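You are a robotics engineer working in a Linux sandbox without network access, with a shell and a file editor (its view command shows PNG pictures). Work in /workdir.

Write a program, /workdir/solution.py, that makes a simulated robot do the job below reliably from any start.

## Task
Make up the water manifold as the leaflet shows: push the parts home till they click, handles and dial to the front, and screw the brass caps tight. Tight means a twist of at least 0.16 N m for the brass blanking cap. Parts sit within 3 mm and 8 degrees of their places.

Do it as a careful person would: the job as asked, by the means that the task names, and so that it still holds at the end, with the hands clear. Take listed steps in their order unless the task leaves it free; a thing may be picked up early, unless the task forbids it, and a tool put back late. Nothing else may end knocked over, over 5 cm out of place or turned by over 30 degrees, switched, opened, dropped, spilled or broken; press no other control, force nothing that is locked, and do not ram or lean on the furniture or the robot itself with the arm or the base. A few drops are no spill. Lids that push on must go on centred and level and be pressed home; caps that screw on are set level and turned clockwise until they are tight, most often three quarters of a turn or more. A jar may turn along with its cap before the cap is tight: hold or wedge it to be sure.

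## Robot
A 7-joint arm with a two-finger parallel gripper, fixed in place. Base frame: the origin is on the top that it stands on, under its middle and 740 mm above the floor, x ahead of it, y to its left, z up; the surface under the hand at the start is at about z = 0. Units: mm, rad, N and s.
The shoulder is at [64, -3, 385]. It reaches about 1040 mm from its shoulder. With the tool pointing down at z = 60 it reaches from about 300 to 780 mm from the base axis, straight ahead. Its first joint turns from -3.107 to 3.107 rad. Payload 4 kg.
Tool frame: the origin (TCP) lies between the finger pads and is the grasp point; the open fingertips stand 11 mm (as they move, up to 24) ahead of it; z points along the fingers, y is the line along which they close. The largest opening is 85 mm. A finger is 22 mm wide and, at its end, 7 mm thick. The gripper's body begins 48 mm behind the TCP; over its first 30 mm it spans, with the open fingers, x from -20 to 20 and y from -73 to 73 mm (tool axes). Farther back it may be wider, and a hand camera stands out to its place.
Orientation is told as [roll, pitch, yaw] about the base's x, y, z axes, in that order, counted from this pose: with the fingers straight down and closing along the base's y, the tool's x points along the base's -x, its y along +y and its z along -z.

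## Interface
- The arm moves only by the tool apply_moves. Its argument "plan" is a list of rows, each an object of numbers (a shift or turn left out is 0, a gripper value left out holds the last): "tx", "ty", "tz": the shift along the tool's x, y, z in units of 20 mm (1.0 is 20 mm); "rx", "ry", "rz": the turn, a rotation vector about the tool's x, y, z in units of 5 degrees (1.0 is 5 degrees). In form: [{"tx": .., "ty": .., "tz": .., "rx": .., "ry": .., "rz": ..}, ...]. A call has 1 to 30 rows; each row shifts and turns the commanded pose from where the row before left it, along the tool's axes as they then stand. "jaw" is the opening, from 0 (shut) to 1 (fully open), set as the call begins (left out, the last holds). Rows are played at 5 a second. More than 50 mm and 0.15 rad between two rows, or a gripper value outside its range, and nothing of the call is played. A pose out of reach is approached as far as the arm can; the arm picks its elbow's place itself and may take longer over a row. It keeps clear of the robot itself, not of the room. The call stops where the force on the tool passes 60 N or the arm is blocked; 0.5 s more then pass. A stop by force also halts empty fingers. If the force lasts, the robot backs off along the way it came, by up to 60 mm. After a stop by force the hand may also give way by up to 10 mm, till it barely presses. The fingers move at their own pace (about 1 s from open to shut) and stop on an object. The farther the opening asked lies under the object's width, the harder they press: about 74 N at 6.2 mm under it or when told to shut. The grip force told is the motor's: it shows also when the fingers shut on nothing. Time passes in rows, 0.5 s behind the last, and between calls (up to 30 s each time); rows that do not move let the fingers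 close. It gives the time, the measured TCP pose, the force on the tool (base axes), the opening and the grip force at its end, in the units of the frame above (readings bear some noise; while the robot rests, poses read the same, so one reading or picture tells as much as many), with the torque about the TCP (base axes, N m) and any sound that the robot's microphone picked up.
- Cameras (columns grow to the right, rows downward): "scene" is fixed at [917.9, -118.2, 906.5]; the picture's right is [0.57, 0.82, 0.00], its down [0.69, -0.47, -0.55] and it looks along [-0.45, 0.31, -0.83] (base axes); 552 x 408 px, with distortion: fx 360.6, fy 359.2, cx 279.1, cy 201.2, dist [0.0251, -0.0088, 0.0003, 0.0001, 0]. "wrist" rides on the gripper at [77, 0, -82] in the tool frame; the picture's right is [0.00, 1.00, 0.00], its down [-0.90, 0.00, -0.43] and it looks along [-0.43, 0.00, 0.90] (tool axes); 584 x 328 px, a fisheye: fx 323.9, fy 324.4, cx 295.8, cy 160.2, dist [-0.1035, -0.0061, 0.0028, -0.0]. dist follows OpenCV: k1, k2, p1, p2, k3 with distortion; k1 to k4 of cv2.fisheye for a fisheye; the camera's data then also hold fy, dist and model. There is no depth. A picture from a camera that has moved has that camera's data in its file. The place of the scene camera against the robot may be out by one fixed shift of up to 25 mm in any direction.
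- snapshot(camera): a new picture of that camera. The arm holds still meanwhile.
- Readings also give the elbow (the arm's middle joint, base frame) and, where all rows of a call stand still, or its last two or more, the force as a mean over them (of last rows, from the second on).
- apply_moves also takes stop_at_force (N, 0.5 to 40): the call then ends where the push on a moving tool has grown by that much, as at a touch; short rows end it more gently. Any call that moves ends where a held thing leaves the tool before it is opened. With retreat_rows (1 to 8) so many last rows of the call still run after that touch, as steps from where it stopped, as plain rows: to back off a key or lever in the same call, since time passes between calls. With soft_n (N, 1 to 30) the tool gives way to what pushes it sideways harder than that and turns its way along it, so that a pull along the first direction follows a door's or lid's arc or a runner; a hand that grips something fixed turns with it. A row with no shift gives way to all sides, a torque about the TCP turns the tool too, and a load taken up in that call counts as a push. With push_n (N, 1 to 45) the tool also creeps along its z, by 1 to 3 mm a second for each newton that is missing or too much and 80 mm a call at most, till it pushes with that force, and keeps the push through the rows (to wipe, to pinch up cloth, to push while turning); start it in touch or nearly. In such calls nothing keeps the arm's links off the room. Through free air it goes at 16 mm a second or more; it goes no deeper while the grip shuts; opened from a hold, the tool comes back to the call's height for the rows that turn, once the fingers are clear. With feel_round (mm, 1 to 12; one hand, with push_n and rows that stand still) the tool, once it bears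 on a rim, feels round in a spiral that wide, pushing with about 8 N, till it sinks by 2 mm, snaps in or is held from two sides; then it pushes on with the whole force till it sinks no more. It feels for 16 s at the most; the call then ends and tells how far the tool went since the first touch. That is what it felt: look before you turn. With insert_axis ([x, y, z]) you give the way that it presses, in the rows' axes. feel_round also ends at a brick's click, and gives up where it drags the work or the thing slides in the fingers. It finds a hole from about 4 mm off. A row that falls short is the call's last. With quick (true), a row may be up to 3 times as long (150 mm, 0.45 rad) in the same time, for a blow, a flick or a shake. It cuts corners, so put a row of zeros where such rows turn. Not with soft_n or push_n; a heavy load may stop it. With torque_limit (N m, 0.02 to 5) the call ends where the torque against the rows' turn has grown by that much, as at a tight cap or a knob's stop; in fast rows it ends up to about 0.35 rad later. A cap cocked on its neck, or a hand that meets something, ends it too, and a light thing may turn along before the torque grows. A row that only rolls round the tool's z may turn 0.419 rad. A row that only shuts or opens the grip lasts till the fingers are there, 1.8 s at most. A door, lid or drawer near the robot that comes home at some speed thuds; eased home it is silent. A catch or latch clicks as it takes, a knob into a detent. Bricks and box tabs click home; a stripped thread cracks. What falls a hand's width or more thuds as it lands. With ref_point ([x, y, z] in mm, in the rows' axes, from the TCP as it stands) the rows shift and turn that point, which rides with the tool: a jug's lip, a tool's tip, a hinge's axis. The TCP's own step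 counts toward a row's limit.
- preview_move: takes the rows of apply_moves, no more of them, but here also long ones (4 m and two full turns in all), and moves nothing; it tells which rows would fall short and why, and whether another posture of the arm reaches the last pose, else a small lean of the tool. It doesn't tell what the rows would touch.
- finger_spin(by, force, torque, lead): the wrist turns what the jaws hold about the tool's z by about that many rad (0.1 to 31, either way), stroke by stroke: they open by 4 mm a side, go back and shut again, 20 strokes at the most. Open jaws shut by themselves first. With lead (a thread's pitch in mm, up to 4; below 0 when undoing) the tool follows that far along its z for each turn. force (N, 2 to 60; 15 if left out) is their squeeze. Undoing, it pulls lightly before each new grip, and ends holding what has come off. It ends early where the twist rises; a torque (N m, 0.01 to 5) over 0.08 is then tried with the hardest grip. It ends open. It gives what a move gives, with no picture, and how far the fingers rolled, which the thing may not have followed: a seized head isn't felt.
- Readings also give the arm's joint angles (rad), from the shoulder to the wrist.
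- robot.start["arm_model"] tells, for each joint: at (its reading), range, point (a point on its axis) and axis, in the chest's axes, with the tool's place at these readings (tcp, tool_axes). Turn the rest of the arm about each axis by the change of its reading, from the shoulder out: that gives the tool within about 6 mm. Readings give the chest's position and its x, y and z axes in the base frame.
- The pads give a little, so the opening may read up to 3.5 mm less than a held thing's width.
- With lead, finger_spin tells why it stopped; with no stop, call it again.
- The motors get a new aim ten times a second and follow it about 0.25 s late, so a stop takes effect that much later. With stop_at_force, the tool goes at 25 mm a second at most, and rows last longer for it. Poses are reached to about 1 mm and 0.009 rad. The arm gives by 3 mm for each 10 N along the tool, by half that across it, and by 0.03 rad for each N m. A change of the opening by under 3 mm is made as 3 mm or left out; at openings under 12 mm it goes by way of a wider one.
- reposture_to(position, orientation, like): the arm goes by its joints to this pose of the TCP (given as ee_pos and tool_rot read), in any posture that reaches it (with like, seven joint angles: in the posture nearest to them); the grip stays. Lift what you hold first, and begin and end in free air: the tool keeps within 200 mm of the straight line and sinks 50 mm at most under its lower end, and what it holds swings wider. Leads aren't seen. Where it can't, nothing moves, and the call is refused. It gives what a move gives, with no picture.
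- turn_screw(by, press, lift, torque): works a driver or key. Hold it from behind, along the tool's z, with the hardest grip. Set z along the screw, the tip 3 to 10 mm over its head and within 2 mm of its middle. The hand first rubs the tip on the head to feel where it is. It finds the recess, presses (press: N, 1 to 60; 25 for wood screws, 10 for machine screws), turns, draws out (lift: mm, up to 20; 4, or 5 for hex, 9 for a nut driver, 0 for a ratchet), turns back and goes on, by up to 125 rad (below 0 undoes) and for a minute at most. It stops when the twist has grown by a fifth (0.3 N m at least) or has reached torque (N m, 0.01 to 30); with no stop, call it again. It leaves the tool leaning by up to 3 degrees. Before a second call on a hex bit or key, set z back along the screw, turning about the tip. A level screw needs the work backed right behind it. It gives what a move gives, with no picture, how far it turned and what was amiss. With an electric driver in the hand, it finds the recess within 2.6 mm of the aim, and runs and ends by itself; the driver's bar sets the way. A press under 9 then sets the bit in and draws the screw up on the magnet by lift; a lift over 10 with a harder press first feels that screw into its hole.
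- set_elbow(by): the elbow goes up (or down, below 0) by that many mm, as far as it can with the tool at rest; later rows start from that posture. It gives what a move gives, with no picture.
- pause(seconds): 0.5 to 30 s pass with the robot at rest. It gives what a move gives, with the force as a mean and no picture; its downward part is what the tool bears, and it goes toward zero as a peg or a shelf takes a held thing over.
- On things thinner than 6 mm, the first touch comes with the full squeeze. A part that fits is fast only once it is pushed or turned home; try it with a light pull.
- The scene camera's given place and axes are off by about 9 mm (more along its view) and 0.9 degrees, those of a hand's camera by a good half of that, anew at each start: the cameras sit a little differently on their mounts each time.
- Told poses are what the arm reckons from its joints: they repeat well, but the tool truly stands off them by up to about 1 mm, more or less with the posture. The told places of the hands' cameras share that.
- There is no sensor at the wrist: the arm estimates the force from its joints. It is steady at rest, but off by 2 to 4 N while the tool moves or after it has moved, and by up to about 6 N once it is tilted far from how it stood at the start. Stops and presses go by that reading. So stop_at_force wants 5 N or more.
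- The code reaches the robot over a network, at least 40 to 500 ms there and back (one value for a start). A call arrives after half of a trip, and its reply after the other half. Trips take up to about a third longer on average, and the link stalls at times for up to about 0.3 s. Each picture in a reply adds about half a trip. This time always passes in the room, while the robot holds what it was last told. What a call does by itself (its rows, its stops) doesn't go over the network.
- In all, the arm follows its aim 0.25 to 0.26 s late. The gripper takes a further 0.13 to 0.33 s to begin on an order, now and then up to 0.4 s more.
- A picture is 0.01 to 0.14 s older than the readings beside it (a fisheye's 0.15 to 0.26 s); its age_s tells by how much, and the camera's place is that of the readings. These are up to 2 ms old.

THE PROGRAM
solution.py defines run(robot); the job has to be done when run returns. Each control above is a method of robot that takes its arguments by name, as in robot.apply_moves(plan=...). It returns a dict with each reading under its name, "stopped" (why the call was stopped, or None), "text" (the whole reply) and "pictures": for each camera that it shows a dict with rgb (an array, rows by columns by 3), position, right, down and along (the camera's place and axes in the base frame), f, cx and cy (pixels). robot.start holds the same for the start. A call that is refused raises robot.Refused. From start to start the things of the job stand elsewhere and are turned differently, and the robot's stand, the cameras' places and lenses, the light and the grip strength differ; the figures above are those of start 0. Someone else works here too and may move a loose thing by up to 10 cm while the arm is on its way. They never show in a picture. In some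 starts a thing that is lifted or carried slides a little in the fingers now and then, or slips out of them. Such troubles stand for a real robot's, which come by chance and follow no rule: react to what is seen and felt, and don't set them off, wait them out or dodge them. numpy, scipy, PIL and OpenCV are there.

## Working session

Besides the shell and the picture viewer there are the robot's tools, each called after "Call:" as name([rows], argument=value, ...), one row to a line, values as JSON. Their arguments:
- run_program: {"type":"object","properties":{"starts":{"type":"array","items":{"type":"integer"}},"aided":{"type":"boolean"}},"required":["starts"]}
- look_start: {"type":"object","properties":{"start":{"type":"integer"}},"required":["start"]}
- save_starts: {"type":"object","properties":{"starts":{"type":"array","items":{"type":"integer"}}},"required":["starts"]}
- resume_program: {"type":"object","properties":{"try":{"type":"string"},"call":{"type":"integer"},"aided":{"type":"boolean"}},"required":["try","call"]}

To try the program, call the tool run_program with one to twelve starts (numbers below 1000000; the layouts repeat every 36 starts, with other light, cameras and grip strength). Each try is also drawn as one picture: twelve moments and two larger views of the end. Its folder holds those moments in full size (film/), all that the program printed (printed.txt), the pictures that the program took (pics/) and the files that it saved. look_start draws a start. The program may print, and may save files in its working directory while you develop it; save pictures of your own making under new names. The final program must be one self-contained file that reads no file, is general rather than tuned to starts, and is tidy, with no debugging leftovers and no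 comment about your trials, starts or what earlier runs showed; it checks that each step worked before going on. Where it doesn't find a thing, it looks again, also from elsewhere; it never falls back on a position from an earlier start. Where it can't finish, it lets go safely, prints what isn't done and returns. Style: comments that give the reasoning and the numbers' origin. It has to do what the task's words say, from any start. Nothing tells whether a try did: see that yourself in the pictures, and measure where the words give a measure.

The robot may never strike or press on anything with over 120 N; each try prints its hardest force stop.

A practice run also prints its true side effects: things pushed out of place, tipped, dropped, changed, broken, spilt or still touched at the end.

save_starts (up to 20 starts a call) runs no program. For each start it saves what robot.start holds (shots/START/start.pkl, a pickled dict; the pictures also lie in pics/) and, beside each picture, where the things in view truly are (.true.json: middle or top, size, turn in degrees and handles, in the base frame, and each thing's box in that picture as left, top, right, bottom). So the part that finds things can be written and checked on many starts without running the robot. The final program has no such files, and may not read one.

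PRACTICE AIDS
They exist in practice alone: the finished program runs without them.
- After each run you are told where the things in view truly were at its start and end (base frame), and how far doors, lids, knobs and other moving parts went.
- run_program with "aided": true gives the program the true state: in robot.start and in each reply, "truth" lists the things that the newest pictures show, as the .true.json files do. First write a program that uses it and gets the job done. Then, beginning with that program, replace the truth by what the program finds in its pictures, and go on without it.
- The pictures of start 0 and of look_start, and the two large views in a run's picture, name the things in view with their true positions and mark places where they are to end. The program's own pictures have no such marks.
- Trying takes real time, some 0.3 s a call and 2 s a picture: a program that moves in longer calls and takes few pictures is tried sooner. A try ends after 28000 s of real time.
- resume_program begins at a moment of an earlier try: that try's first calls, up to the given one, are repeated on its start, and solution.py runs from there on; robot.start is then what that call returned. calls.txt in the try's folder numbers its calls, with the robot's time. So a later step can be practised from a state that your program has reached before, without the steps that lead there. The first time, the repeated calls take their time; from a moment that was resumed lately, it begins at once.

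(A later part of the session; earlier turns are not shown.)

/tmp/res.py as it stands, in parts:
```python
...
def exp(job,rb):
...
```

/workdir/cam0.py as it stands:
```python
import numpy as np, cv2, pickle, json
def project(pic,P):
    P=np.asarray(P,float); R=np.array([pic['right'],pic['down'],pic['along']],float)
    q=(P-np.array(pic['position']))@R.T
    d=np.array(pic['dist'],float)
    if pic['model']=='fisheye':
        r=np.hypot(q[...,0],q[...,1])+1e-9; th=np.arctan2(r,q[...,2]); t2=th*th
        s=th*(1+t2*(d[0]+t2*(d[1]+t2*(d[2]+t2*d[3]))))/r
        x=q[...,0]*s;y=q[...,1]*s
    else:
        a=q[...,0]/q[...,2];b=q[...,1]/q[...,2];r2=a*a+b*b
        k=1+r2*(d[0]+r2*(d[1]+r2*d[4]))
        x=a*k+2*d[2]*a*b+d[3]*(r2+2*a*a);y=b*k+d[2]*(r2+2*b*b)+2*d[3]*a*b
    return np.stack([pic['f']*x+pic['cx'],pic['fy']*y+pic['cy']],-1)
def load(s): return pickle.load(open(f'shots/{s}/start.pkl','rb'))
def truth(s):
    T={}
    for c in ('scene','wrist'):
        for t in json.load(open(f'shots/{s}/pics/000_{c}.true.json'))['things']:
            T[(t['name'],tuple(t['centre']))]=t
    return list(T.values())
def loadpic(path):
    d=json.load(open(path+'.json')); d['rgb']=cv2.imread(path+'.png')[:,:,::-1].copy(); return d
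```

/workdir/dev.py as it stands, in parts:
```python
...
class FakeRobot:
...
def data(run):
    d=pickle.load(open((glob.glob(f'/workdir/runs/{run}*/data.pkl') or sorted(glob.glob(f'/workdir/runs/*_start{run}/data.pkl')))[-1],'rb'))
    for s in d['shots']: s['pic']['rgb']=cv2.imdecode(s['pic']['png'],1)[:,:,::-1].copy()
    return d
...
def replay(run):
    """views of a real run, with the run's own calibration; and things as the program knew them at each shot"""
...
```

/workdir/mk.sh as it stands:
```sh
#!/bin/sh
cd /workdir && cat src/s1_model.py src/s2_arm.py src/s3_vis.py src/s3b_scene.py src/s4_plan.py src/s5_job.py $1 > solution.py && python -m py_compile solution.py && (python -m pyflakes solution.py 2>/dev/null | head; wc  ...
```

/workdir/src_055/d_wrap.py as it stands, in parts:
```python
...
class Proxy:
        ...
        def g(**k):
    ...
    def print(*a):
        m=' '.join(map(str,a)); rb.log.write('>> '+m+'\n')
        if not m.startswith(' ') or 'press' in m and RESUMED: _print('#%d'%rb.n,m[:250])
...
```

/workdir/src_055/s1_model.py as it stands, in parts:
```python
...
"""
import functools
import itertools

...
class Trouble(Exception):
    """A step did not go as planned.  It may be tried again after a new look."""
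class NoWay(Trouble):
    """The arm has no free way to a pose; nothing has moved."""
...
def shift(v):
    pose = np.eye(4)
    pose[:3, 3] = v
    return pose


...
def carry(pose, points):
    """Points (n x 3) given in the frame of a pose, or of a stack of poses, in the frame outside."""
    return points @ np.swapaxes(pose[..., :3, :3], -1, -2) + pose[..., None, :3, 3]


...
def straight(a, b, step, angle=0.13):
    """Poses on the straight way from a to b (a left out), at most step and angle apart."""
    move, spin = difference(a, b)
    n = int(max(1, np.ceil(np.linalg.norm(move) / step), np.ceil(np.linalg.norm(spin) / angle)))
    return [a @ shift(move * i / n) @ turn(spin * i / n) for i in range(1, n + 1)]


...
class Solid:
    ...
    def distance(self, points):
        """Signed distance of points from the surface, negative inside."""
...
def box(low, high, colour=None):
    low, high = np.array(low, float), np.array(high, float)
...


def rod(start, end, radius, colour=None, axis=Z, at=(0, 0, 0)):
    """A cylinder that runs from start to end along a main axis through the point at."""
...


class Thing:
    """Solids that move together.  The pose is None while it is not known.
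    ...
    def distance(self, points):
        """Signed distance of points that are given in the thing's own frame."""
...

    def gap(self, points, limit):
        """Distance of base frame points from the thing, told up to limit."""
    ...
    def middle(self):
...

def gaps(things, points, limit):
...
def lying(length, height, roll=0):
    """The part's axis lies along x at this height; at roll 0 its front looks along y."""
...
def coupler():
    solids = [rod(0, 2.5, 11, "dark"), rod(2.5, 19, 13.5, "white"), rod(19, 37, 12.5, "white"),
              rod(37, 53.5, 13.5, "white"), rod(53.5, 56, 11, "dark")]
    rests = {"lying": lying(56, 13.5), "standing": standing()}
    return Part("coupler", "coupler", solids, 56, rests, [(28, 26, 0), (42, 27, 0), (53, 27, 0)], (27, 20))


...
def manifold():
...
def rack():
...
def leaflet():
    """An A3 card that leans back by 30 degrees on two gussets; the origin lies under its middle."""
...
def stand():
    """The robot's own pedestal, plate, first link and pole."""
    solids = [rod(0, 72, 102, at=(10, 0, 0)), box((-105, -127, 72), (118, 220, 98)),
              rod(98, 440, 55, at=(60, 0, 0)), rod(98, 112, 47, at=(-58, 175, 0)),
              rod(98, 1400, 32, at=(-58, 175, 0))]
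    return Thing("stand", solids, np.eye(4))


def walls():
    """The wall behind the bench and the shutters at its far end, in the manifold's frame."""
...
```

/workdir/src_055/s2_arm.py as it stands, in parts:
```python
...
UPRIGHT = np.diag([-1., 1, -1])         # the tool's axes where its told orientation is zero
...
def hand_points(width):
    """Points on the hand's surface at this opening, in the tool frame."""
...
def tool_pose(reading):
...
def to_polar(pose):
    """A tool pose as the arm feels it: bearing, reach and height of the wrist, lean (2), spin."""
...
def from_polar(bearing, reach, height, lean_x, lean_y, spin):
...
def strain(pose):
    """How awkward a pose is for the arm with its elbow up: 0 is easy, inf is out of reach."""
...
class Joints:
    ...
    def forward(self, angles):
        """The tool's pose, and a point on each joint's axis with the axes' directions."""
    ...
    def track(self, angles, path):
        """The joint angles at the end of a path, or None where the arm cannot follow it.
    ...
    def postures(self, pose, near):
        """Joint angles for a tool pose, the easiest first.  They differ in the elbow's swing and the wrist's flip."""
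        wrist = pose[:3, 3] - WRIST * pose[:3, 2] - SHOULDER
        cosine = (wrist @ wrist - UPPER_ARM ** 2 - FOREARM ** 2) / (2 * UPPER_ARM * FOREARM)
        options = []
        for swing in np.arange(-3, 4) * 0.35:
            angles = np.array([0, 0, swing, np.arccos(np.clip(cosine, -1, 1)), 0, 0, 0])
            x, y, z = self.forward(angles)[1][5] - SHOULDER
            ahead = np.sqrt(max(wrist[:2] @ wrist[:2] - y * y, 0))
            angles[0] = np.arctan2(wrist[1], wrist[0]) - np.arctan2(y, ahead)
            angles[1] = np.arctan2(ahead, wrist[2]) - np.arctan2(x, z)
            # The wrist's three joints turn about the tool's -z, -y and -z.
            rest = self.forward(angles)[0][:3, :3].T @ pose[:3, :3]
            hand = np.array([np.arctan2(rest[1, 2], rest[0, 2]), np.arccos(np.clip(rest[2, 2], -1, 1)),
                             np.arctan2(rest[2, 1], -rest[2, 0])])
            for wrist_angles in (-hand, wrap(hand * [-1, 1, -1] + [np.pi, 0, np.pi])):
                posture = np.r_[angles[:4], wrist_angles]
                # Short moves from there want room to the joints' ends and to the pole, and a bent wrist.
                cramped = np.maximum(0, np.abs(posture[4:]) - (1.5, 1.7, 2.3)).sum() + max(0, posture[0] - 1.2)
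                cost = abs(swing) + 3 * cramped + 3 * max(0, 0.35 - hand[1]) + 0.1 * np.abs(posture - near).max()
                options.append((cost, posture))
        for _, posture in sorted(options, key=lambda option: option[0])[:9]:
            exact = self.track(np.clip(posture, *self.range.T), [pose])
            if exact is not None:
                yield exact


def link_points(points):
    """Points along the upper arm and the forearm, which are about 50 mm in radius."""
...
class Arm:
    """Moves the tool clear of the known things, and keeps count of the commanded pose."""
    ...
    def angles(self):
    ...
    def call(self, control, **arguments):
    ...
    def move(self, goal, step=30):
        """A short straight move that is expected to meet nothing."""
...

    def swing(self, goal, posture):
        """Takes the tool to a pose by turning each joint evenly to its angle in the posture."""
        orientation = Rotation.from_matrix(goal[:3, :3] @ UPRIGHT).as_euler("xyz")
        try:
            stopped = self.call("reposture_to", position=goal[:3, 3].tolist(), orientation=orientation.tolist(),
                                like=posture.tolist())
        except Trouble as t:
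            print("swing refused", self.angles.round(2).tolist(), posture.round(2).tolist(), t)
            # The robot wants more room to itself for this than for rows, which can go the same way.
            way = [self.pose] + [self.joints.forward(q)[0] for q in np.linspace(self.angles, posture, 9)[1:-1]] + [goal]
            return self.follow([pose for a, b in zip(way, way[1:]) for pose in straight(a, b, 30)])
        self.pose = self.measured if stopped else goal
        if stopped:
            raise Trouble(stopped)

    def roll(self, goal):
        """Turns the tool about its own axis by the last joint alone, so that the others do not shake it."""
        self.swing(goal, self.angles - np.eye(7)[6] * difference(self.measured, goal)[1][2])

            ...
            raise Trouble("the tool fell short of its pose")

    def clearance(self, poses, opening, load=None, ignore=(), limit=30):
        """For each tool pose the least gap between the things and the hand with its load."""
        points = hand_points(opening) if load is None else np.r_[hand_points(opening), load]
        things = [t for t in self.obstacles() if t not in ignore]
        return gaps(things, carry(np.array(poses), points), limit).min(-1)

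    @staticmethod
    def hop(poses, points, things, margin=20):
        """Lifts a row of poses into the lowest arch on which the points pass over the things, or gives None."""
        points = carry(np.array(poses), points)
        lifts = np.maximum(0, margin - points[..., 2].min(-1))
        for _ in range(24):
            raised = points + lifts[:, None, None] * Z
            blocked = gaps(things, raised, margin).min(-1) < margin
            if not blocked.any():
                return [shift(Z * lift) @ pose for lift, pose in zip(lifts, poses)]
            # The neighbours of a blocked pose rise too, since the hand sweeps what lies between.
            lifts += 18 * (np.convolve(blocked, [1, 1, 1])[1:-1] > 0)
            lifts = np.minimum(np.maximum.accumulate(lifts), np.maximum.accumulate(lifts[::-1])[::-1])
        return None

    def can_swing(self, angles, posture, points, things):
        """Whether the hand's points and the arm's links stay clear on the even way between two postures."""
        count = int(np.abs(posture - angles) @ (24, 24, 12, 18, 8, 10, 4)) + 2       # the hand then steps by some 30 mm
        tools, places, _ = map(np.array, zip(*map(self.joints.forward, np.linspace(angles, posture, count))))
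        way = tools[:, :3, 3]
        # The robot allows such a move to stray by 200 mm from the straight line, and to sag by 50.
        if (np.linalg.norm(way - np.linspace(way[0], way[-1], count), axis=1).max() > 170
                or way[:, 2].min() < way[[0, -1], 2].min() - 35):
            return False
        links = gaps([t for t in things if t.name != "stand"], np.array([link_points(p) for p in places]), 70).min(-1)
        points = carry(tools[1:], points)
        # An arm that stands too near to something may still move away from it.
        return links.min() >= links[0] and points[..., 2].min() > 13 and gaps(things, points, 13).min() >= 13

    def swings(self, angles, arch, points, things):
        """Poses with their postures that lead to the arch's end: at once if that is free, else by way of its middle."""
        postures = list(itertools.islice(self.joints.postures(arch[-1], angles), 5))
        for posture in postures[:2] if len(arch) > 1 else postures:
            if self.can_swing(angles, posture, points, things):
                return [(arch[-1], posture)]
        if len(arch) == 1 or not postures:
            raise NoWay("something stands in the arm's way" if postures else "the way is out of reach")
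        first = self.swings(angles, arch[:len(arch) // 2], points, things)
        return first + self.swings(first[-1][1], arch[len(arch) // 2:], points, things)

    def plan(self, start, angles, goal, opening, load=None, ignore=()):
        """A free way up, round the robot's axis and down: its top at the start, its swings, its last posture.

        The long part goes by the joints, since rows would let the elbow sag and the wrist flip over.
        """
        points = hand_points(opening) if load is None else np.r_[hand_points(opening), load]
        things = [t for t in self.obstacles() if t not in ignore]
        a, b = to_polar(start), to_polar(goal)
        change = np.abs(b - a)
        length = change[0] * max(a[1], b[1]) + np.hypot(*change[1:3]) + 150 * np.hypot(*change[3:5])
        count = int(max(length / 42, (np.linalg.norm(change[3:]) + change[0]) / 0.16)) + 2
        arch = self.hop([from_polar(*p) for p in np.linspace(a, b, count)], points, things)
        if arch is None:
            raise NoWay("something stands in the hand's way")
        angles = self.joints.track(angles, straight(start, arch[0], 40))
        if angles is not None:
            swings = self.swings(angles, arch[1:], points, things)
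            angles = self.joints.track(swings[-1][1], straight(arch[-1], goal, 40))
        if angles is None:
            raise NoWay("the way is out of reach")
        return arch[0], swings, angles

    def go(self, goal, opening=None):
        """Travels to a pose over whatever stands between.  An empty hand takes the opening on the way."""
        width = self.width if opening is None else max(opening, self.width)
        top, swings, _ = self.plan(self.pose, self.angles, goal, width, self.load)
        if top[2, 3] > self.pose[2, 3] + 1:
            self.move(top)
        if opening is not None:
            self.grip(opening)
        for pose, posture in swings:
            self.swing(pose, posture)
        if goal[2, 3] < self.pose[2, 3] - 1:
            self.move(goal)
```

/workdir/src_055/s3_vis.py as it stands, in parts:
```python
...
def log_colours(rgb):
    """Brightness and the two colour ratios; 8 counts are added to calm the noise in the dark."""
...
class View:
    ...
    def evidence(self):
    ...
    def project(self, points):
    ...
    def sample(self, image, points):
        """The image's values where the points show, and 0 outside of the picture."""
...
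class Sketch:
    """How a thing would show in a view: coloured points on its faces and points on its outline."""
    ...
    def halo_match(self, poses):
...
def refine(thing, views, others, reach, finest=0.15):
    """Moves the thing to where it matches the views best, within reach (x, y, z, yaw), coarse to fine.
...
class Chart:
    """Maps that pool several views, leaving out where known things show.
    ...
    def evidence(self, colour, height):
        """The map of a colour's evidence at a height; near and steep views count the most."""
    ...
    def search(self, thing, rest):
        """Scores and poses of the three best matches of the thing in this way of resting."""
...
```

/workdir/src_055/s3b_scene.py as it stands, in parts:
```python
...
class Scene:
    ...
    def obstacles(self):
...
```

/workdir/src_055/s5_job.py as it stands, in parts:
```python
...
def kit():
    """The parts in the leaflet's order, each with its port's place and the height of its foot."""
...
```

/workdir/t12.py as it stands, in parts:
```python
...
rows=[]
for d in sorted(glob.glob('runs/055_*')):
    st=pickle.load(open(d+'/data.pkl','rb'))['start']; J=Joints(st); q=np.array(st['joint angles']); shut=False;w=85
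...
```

View /workdir/v/a.png

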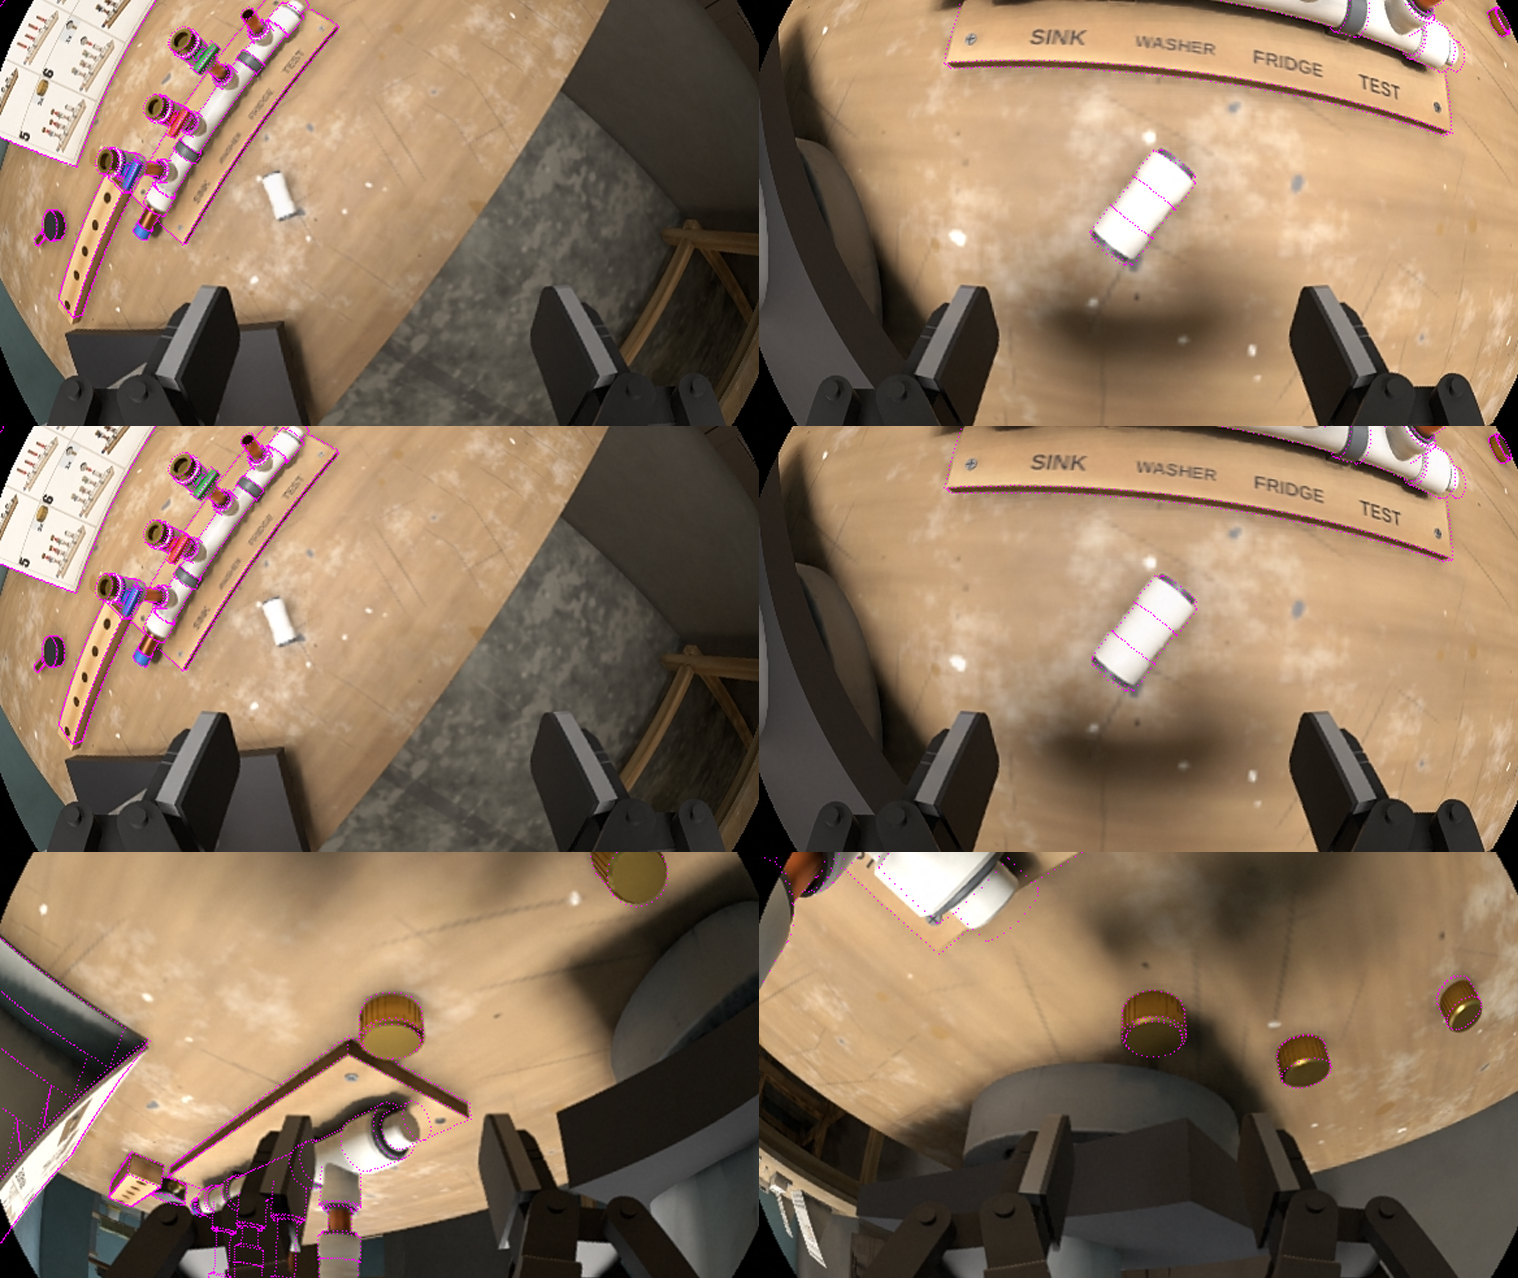

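```bash
cd /workdir && export OMP_NUM_THREADS=1 OPENBLAS_NUM_THREADS=1; cat > t13.py <<'E'
from dev import *
d,cam,views,world=replay('055_start86')
print(cam.wood)
for i in (34,36):
    W=world(i); p=W[11]; v=views[i]; others=[t for t in W if t is not p and t.pose is not None]
    print(refine(p,[v],others,(6,6,0,.15),finest=.3),p.middle)
    s=Sketch(p,v,others); print({c:(len(q),float(v.sample(v.evidence[c],carry(p.pose,q)).mean())) for c,q in s.faces.items()},s.halo_match(p.pose))
    logs=log_colours(v.rgb); iw=np.abs(logs[...,1:]-cam.wood).max(-1)<0.06; lev=np.median(logs[iw,0]); print(iw.mean(),np.exp(lev))
    L=v.sample(logs,carry(p.pose,s.faces['white']))-np.r_[lev,cam.wood]; print(L.mean(0),L.std(0))
    ch=Chart([v],others,shift(p.middle*[1,1,0]),((-90,-90),(90,90)),3); print([(round(float(a),2),b[:3,3]) for a,b in ch.search(p,p.rests['lying'])])
E
python t13.py; sed -n '/^#382 /,/^#404 /p' runs/055_start87/log.txt | sed "s/{'position.*\]}//" | cut -c1-150
```

```text
[ 0.19 -0.26]
[0.96 0.33] [ 255.05 -136.3    13.5 ]
{np.str_('dark'): (58, 0.6645223498344421), np.str_('white'): (937, 0.9789764881134033)} 0.91724145
0.6449736886067491 172.37863
[ 0.34 -0.18  0.24] [0.16 0.03 0.03]
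[(1.52, array([ 228.18, -144.18,   13.5 ])), (0.74, array([ 207.18, -150.18,   13.5 ])), (0.69, array([ 248.33, -137.28,   13.5 ]))]
[0.95 0.35] [ 256.02 -135.73   13.5 ]
{np.str_('dark'): (57, 0.7605496644973755), np.str_('white'): (937, 0.9770414233207703)} 0.91884136
0.6471558636819245 159.51682
[ 0.37 -0.17  0.23] [0.16 0.02 0.03]
[(1.49, array([ 282.88, -127.84,   13.5 ])), (0.75, array([ 208.15, -149.62,   13.5 ])), (0.67, array([ 249.3 , -136.72,   13.5 ]))]
#382 snapshot 40 inspect/logged
#383 832.8 apply_moves1 {'jaw': 0.5411764705882353} p=[368.9, 37.4, 128.7] F=[0.0, -1.5, -1.6] w=46.0 q=[0.5, 0.6, 0.0, 2.2, 0.7, 0.5, -1.9]  
#384 845.5 reposture_to  p=[336.7, -59.8, 89.7] F=[0.0, 0.5, -1.4] w=46.0 q=[-1.4, 1.2, -0.7, 2.2, 0.0, 0.4, 2.1]  
#385 846.8 pause {'seconds': 0.5} p=[336.7, -59.9, 89.7] F=[0.0, 0.5, -1.4] w=46.0 q=[-1.4, 1.2, -0.7, 2.2, 0.0, 0.4, 2.1]  
#386 snapshot 41 pick/logged
#387 851.4 apply_moves16 {'stop_at_force': 9} p=[355.2, -6.9, 35.4] F=[-0.7, -0.3, -2.2] w=46.0 q=[-1.3, 1.3, -0.7, 2.2, 0.0, 0.1, 2.1]  
#388 853.0 apply_moves4 {'stop_at_force': 9} p=[357.3, -0.1, 25.7] F=[1.1, -0.7, -1.3] w=46.0 q=[-1.3, 1.4, -0.6, 2.2, 0.0, 0.1, 2.1]  
#389 855.0 apply_moves1 {'jaw': 0.0} p=[357.2, -0.1, 25.8] F=[1.0, -0.7, -1.2] w=0.0 q=[-1.3, 1.4, -0.6, 2.2, 0.0, 0.1, 2.1]  
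#390 856.9 apply_moves1 {'jaw': 0.5411764705882353} p=[357.2, -0.1, 25.8] F=[1.1, -0.8, -1.2] w=46.0 q=[-1.3, 1.4, -0.6, 2.2, 0.0, 0.1, 2.1]  
#391 858.2 apply_moves3  p=[336.2, -60.0, 89.9] F=[0.5, -1.9, -1.8] w=46.0 q=[-1.4, 1.2, -0.7, 2.2, 0.0, 0.4, 2.2]  
>> trouble: the jaws closed to 0 mm, which is not the coupler
#392 859.7 apply_moves3  p=[336.1, -59.5, 140.6] F=[0.7, -0.3, -2.4] w=46.0 q=[-1.5, 1.0, -0.8, 2.2, -0.0, 0.5, 2.1]  
#393 861.6 apply_moves1 {'jaw': 1.0} p=[336.1, -59.5, 140.2] F=[1.2, -1.3, -3.0] w=84.7 q=[-1.5, 1.0, -0.8, 2.2, -0.0, 0.5, 2.1]  
#394 867.0 reposture_to  p=[348.7, -23.6, 127.5] F=[-1.0, -1.0, -0.2] w=84.7 q=[-1.3, 1.0, -1.1, 2.4, 1.2, 0.4, 0.6]  
#395 868.3 pause {'seconds': 0.5} p=[348.7, -23.6, 127.5] F=[-0.9, -1.0, -0.2] w=84.7 q=[-1.3, 1.0, -1.1, 2.4, 1.2, 0.4, 0.6]  
#396 snapshot 42 inspect/logged
#397 875.4 reposture_to  p=[292.1, -53.5, 126.7] F=[0.0, -0.6, -2.7] w=84.7 q=[-0.6, 0.7, -0.0, 2.3, -0.5, 0.6, 2.3]  
#398 876.7 pause {'seconds': 0.5} p=[292.0, -53.5, 126.6] F=[0.1, -0.7, -2.6] w=84.7 q=[-0.6, 0.7, -0.0, 2.3, -0.5, 0.6, 2.3]  
#399 snapshot 43 inspect/logged
#400 880.7 apply_moves1 {'jaw': 0.5411764705882353} p=[292.0, -53.5, 126.6] F=[0.0, -0.7, -2.6] w=46.0 q=[-0.6, 0.7, -0.0, 2.3, -0.5, 0.6, 2.3]  
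#401 885.1 reposture_to  p=[231.0, -88.7, 83.8] F=[1.1, 0.0, -0.3] w=46.0 q=[-2.0, 1.3, -0.7, 2.3, 0.4, 0.5, 2.0]  
#402 886.5 pause {'seconds': 0.5} p=[230.8, -88.7, 83.8] F=[1.1, 0.0, -0.3] w=46.0 q=[-2.0, 1.3, -0.7, 2.3, 0.4, 0.5, 2.0]  
#403 snapshot 44 pick/logged
#404 891.1 apply_moves16 {'stop_at_force': 9} p=[263.6, -37.7, 33.6] F=[1.0, -2.2, -1.2] w=46.0 q=[-1.8, 1.4, -0.6, 2.4, 0.4, 0.1, 2.0]  
```

```bash
cd /workdir && export OMP_NUM_THREADS=1 OPENBLAS_NUM_THREADS=1; cat > t14.py <<'E'
from dev import *
R={}
alt={'c2':[rod(0, 2.5, 11, "dark"), rod(2.5, 53.5, 13.2, "white"), rod(53.5, 56, 11, "dark")],
     'c3':[rod(0, 3, 10.8, "dark"), rod(3, 53, 12.8, "white"), rod(53, 56, 10.8, "dark")],
     'c4':[rod(0.5, 3.3, 10.5, "dark"), rod(3.3, 52.7, 13.2, "white"), rod(52.7, 55.5, 10.5, "dark")]}
for run in sorted(glob.glob('runs/055_*')+glob.glob('runs/045_*')):
    d,cam,views,world=replay(run[5:])
    for i,v in enumerate(views[:-1]):
        if not v.label.startswith('inspect'): continue
        W=world(i); c=[p for p in W[4:] if p.pose is not None and not p.seated]
        p=min(c,key=lambda p:np.linalg.norm(v.project(p.middle[None])[0]-cam.centre))
        if np.linalg.norm(v.project(p.middle[None])[0]-cam.centre)>25: continue
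        others=[t for t in W if t is not p and t.pose is not None]
        R.setdefault(p.kind,[]).append(refine(p,[v],others,(6,6,0,.15),finest=.3))
        if p.kind=='coupler':
            for k,s in alt.items(): R.setdefault(k,[]).append(refine(Thing(k,s,p.pose),[v],others,(3,3,0,.08),finest=.3))
for k,r in R.items(): r=np.array(r); print(k,len(r),'colour',np.percentile(r[:,0],[0,5,25,50]),'edge',np.percentile(r[:,1],[0,5,25,50]))
E
python t14.py
```

```text
valve 105 colour [0.68 0.83 0.87 0.88] edge [0.54 0.55 0.6  0.62]
coupler 35 colour [-0.92 -0.58  0.94  0.95] edge [0.02 0.03 0.34 0.38]
c2 35 colour [-0.9  -0.46  0.92  0.93] edge [0.02 0.05 0.48 0.53]
c3 35 colour [-0.9  -0.45  0.95  0.98] edge [0.02 0.04 0.6  0.63]
c4 35 colour [-0.9  -0.48  0.96  0.97] edge [0.02 0.05 0.57 0.61]
cap 55 colour [-1.    0.45  0.67  0.76] edge [0.03 0.56 0.61 0.66]
gauge 26 colour [-0.98  0.45  0.79  0.83] edge [0.22 0.55 0.7  0.73]
pipe 1 colour [0.46 0.46 0.46 0.46] edge [0.77 0.77 0.77 0.77]
```

```bash
cd /workdir && export OMP_NUM_THREADS=1 OPENBLAS_NUM_THREADS=1; grep -a "^#441 " runs/055_start92/log.txt; cat > t15.py <<'E'
from dev import *
import re,ast
l=[x for x in open('runs/055_start92/log.txt') if x.startswith('#441 ')][0]
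o=ast.literal_eval(re.search(r"'orientation': (\[[^\]]*\])",l).group(1))
S=stand()
for p,w in (([119.2,-114.7,29.2],52),([119.7,-115.3,48.9],31.6),([119.6,-114.9,61.3],44.4),([158.5,-137,106.7],52)):
    T=tool_pose(dict(ee_pos=p,tool_rot=o)); P=carry(T,hand_points(w)); 
    print(p,[round(float(s.distance(P).min()),1) for s in S.solids], hand_points(w)[S.distance(P).argmin()],strain(T),np.hypot(*to_polar(T)[1:3]))
print(T)
E
python t15.py; grep -c "OUT OF REACH" runs/055_*/log.txt
```

```text
#441 945.4 reposture_to {'position': [158.29918914110974, -137.39068969362697, 106.64419328868502], 'orientation': [0.0, -0.5235987755982987, 2.6179938779914944], 'like': [-0.7509100036582382, 0.7676354873864274, 0.0, 2.2980989482822114, 0.20142585638243116, 0.5978593178488403, 0.03012409395338933]} p=[158.5, -137.0, 106.7] F=[-1.6, 2.2, -3.1] w=52.4 q=[-0.7, 0.8, 0.0, 2.3, 0.2, 0.6, 0.0]  
[119.2, -114.7, 29.2] [30.7, 3.3, 57.8, 271.8, 286.7] [-20.     6.43 -47.  ] 0.41409098816127315 286.13471164898704
[119.7, -115.3, 48.9] [31.3, 1.0, 57.7, 271.6, 286.2] [-17.88  18.32 -18.4 ] 0.4092237077984783 281.44290187575825
[119.6, -114.9, 61.3] [30.8, 3.9, 53.5, 266.3, 281.0] [-11.96  22.2   -7.62] 0.4082697196200168 278.3388990162023
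[158.5, -137, 106.7] [79.0, 24.9, 84.0, 301.5, 316.5] [-11.   26.   20.5] 0.0 316.19809079221477
[[   0.75   -0.5    -0.43  158.5 ]
 [  -0.43   -0.87    0.25 -137.  ]
 [  -0.5     0.     -0.87  106.7 ]
 [   0.      0.      0.      1.  ]]
runs/055_start107/log.txt:0
runs/055_start109/log.txt:0
runs/055_start113/log.txt:0
runs/055_start116/log.txt:0
runs/055_start74/log.txt:0
runs/055_start82/log.txt:0
runs/055_start86/log.txt:0
runs/055_start87/log.txt:0
runs/055_start89/log.txt:0
runs/055_start92/log.txt:7
runs/055_start93/log.txt:0
runs/055_start99/log.txt:0
```

```bash
cd /workdir
python - <<'E'
p='src/s1_model.py'; s=open(p).read()
a=s.index('    solids = [rod(0, 2.5, 11, "dark"), rod(2.5, 19, 13.5'); b=s.index('    rests = {"lying": lying(56, 13.5)')
s=s[:a]+'    solids = [rod(0, 3, 10.8, "dark"), rod(3, 53, 13, "white"), rod(53, 56, 10.8, "dark")]\n'+s[b:]
s=s.replace('''    """The robot's own pedestal, plate, first link and pole."""
    solids = [rod(0, 72, 102, at=(10, 0, 0)), box((-105, -127, 72), (118, 220, 98)),
''','''    """The robot's own pedestal, plate, first link and pole.  It will not come within 6 mm of the plate."""
    solids = [rod(0, 72, 102, at=(10, 0, 0)), box((-111, -133, 66), (124, 226, 104)),
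''')
open(p,'w').write(s)

p='src/s2_arm.py'; s=open(p).read()
a=s.index("    def swing(self"); b=s.index("    def roll(self")
s=s[:a]+'''    def swing(self, goal, posture, splits=3):
        """Takes the tool to a pose by turning each joint evenly to its angle in the posture."""
        orientation = Rotation.from_matrix(goal[:3, :3] @ UPRIGHT).as_euler("xyz")
        try:
            stopped = self.call("reposture_to", position=goal[:3, 3].tolist(), orientation=orientation.tolist(),
                                like=posture.tolist())
        except Trouble:
            # The robot refuses a wide swing, above all with a load, but takes the same way in pieces.
            # Rows will do for a small piece that passes near its pole.
            print("  swing refused", splits)
            if not splits:
                print("rows instead of a swing", self.angles.round(2).tolist(), posture.round(2).tolist())
                return self.move(goal)
            half_way = (self.angles + posture) / 2
            self.swing(self.joints.forward(half_way)[0], half_way, splits - 1)
            return self.swing(goal, posture, splits - 1)
        self.pose = self.measured if stopped else goal
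        if stopped:
            raise Trouble(stopped)

'''+s[b:]
a=s.index("    @staticmethod\n    def hop("); b=s.index("    def go(self")
s=s[:a]+'''    @staticmethod
    def hop(poses, points, things, margin):
        """Lifts a row of poses into the lowest arch on which the points pass over the things, or gives None."""
        points = carry(np.array(poses), points)
        lifts = np.maximum(0, margin - points[..., 2].min(-1))
        for _ in range(24):
            raised = points + lifts[:, None, None] * Z
            blocked = gaps(things, raised, margin).min(-1) < margin
            if not blocked.any():
                return [shift(Z * lift) @ pose for lift, pose in zip(lifts, poses)]
            # The neighbours of a blocked pose rise too, since the hand sweeps what lies between.
            lifts += 18 * (np.convolve(blocked, [1, 1, 1])[1:-1] > 0)
            lifts = np.minimum(np.maximum.accumulate(lifts), np.maximum.accumulate(lifts[::-1])[::-1])
        return None

    def can_swing(self, angles, posture, points, things):
        """Whether the hand's points and the arm's links stay clear on the even way between two postures."""
        count = int(np.abs(posture - angles) @ (24, 24, 12, 18, 8, 10, 4)) + 2       # the hand then steps by some 30 mm
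        tools, places, _ = map(np.array, zip(*map(self.joints.forward, np.linspace(angles, posture, count))))
        links = gaps([t for t in things if t.name != "stand"], np.array([link_points(p) for p in places]), 70).min(-1)
        points = carry(tools[1:], points)
        # An arm that stands too near to something may still move away from it.
        return links.min() >= links[0] and points[..., 2].min() > 13 and gaps(things, points, 13).min() >= 13

    def swings(self, angles, arch, points, things):
        """Poses with their postures that lead to the arch's end: at once if that is free, else by way of its middle."""
        postures = self.joints.postures(arch[-1], angles)
        for posture in itertools.islice(postures, 2) if len(arch) > 1 else postures:
            if self.can_swing(angles, posture, points, things):
                return [(arch[-1], posture)]
        if len(arch) == 1:
            raise NoWay("the arm has no free way")
        first = self.swings(angles, arch[:len(arch) // 2], points, things)
        return first + self.swings(first[-1][1], arch[len(arch) // 2:], points, things)

    def plan(self, start, angles, goal, opening, load=None, ignore=()):
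        """A free way up, round the robot's axis and down: its top at the start, its swings, its last posture.

        The long part goes by the joints, since rows would let the elbow sag and the wrist flip over.
        """
        points = hand_points(opening) if load is None else np.r_[hand_points(opening), load]
        things = [t for t in self.obstacles() if t not in ignore]
        a, b = to_polar(start), to_polar(goal)
        change = np.abs(b - a)
        length = change[0] * max(a[1], b[1]) + np.hypot(*change[1:3]) + 150 * np.hypot(*change[3:5])
        count = int(max(length / 42, (np.linalg.norm(change[3:]) + change[0]) / 0.16)) + 2
        # A higher arch leaves room for the wrist to flip over, where it has to.
        for margin in (20, 60):
            arch = self.hop([from_polar(*p) for p in np.linspace(a, b, count)], points, things, margin)
            at_top = arch and self.joints.track(angles, straight(start, arch[0], 40))
            if at_top is None:
                break
            with contextlib.suppress(NoWay):
                swings = self.swings(at_top, arch[1:], points, things)
                at_goal = self.joints.track(swings[-1][1], straight(arch[-1], goal, 40))
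                if at_goal is not None:
                    return arch[0], swings, at_goal
        raise NoWay("the arm has no free way")

'''+s[b:]
s=s.replace('''        """Joint angles for a tool pose, the easiest first.  They differ in the elbow's swing and the wrist's flip."""''','''        """Joint angles for a tool pose, the easiest first.  They differ in the elbow's swing and the wrist's flip.

        The last is the one to which rows would lead from the posture near.
        """''')
s=s.replace('''        for _, posture in sorted(options, key=lambda option: option[0])[:9]:
            exact = self.track(np.clip(posture, *self.range.T), [pose])
''','''        for _, posture in sorted(options, key=lambda option: option[0])[:9] + [(0, near)]:
            exact = self.track(np.clip(posture, *self.range.T), [pose])
''')
s=s.replace("+ 0.1 * np.abs(posture - near).max()","+ 0.25 * np.abs(posture - near).max()")
open(p,'w').write(s)
p='src/s1_model.py'; s=open(p).read()
s=s.replace("import functools\n","import contextlib\nimport functools\n"); open(p,'w').write(s)
E
cat > t16.py <<'E'
from dev import *
import re,ast
rng=np.random.default_rng(0); tot=fail=0; nsw=[]; t0=time.time()
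for run in sorted(glob.glob('runs/055_*')):
    d=pickle.load(open(run+'/data.pkl','rb')); st=d['start']
    W=[stand(),manifold(),rack(),leaflet()]+kit()
    for t,(n,p,s) in zip(W,d['poses'][-1]): t.pose=p
    wl=walls(); wl.pose=W[1].pose; W=[t for t in W if t.pose is not None]+[wl]
    arm=Arm(FakeRobot(st),lambda:W); Q=[]
    for line in open(run+'/log.txt'):
        m=re.search(r' q=(\[[^\]]*\])',line)
        if m and 'pause' in line: Q.append(np.array(ast.literal_eval(m.group(1))))
    Q=[q for q in Q if arm.clearance([arm.joints.forward(q)[0]],85)[0]>8 and carry(arm.joints.forward(q)[0],hand_points(85))[:,2].min()>20]
    bad=[q for q in Q if abs(q[4])>1.4]+Q[-1:]
    f=0
    for k in range(40):
        a=bad[rng.integers(len(bad))] if k%2 else Q[rng.integers(len(Q))]; b=Q[rng.integers(len(Q))]; g=arm.joints.forward(b)[0]
        if strain(g)==np.inf: continue
        tot+=1
        try: r=arm.plan(arm.joints.forward(a)[0],a,g,85); nsw.append((len(r[1]),abs(r[2][4])>1.9))
        except NoWay: f+=1; print('  ',a,b,arm.joints.forward(a)[0][:3,3],g[:3,3])
    fail+=f; print(run,f,flush=True)
print(tot,fail,np.mean(nsw,0),time.time()-t0)
E
export OMP_NUM_THREADS=1 OPENBLAS_NUM_THREADS=1; python t16.py
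```

```text
runs/055_start107 0
runs/055_start109 0
runs/055_start113 0
runs/055_start116 0
runs/055_start74 0
   [ 0.3 -0.  -0.   2.4  0.2  0.8  1.5] [-1.7  0.7 -0.   2.3  1.2 -0.4 -1.3] [261.2   17.39 267.86] [ 121.1  -410.06  119.45]
   [-1.7  0.7 -0.   2.3  1.2 -0.4 -1.3] [ 0.4  0.7 -0.   2.1  1.6 -0.3 -0.9] [ 121.1  -410.06  119.45] [459.19 269.1  130.94]
runs/055_start82 2
runs/055_start86 0
runs/055_start87 0
runs/055_start89 0
runs/055_start92 0
   [-1.9  0.7 -0.   2.3 -0.5  0.6  2.5] [ 0.2 -0.3  0.6  2.2  0.6  1.4 -2. ] [  75.96 -216.56  120.95] [ 135.22 -216.3   395.48]
   [ 0.8  0.8  0.3  2.  -1.3  0.6  2.2] [-1.9  0.7 -0.   2.3 -0.5  0.6  2.5] [377.86 347.33 103.11] [  75.96 -216.56  120.95]
   [ 0.2 -0.2  0.   2.4  0.   0.7  1.9] [-1.4  1.   0.   1.7  0.   1.1  0. ] [299.32  49.77 311.59] [ 112.18 -294.47   83.22]
   [-1.4  1.   0.   1.7  0.   1.1  0. ] [ 0.1 -0.  -0.2  2.4  0.2  0.8  1.5] [ 112.18 -294.47   83.22] [258.84  16.86 267.71]
runs/055_start93 4
   [-0.9  0.7  0.   1.9  0.1  0.7  0.3] [-0.3  0.3 -0.   2.2 -0.3  1.1  1.6] [ 284.45 -313.29  132.47] [261.48  24.29 265.15]
   [-0.9  0.7  0.   2.2  0.2  0.7  0.1] [-0.9  0.7  0.   1.9  0.1  0.7  0.3] [ 162.13 -190.75  125.15] [ 284.45 -313.29  132.47]
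   [-0.9  0.7  0.   2.2  0.2  0.7  0.1] [-0.9  0.7  0.   1.9  0.1  0.7  0.3] [ 162.13 -190.75  125.15] [ 284.45 -313.29  132.47]
runs/055_start99 3
480 9 [1.47 0.  ] 97.5715582370758
```

```bash
cd /workdir && export OMP_NUM_THREADS=1 OPENBLAS_NUM_THREADS=1; cat > t17.py <<'E'
from dev import *
C={'82':[([0.3,0,0,2.4,.2,.8,1.5],[-1.7,.7,0,2.3,1.2,-.4,-1.3]),([-1.7,.7,0,2.3,1.2,-.4,-1.3],[.4,.7,0,2.1,1.6,-.3,-.9])],
'93':[([-1.9,.7,0,2.3,-.5,.6,2.5],[.2,-.3,.6,2.2,.6,1.4,-2]),([.8,.8,.3,2,-1.3,.6,2.2],[-1.9,.7,0,2.3,-.5,.6,2.5]),([.2,-.2,0,2.4,0,.7,1.9],[-1.4,1,0,1.7,0,1.1,0])],
'99':[([-.9,.7,0,1.9,.1,.7,.3],[-.3,.3,0,2.2,-.3,1.1,1.6]),([-.9,.7,0,2.2,.2,.7,.1],[-.9,.7,0,1.9,.1,.7,.3])]}
for n,cs in C.items():
    d=pickle.load(open(f'runs/055_start{n}/data.pkl','rb')); st=d['start']
    W=[stand(),manifold(),rack(),leaflet()]+kit()
    for t,(_,p,s) in zip(W,d['poses'][-1]): t.pose=p
    wl=walls(); wl.pose=W[1].pose; W=[t for t in W if t.pose is not None]+[wl]
    arm=Arm(FakeRobot(st),lambda:W)
    for a,b in cs:
        a,b=np.array(a),np.array(b); s,g=arm.joints.forward(a)[0],arm.joints.forward(b)[0]
        arch=arm.hop([from_polar(*p) for p in np.linspace(to_polar(s),to_polar(g),16)],hand_points(85),W,20)
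        print(n,'lifts',arch and [round(x[2,3]-from_polar(*p)[2,3]) for x,p in zip(arch,np.linspace(to_polar(s),to_polar(g),16))],'span',arch and [round(np.hypot(*to_polar(x)[1:3])) for x in arch])
        for q in (a,b):
            P=link_points(arm.joints.forward(q)[1]); print('   ',[(t.name,round(t.gap(P,70).min())) for t in W[1:] if t.gap(P,70).min()<70],[(t.name,round(t.gap(carry(arm.joints.forward(q)[0],hand_points(85)),25).min())) for t in W if t.gap(carry(arm.joints.forward(q)[0],hand_points(85)),25).min()<25])
E
python t17.py
```

```text
82 lifts None span None
    [] []
    [] [('walls', 18)]
82 lifts None span None
    [] [('walls', 18)]
    [] []
93 lifts None span None
    [] [('walls', 14)]
    [] []
93 lifts None span None
    [] []
    [] [('walls', 14)]
93 lifts None span None
    [] []
    [] [('walls', 17)]
99 lifts None span None
    [] [('walls', 9)]
    [] []
99 lifts None span None
    [] []
    [] [('walls', 9)]
```

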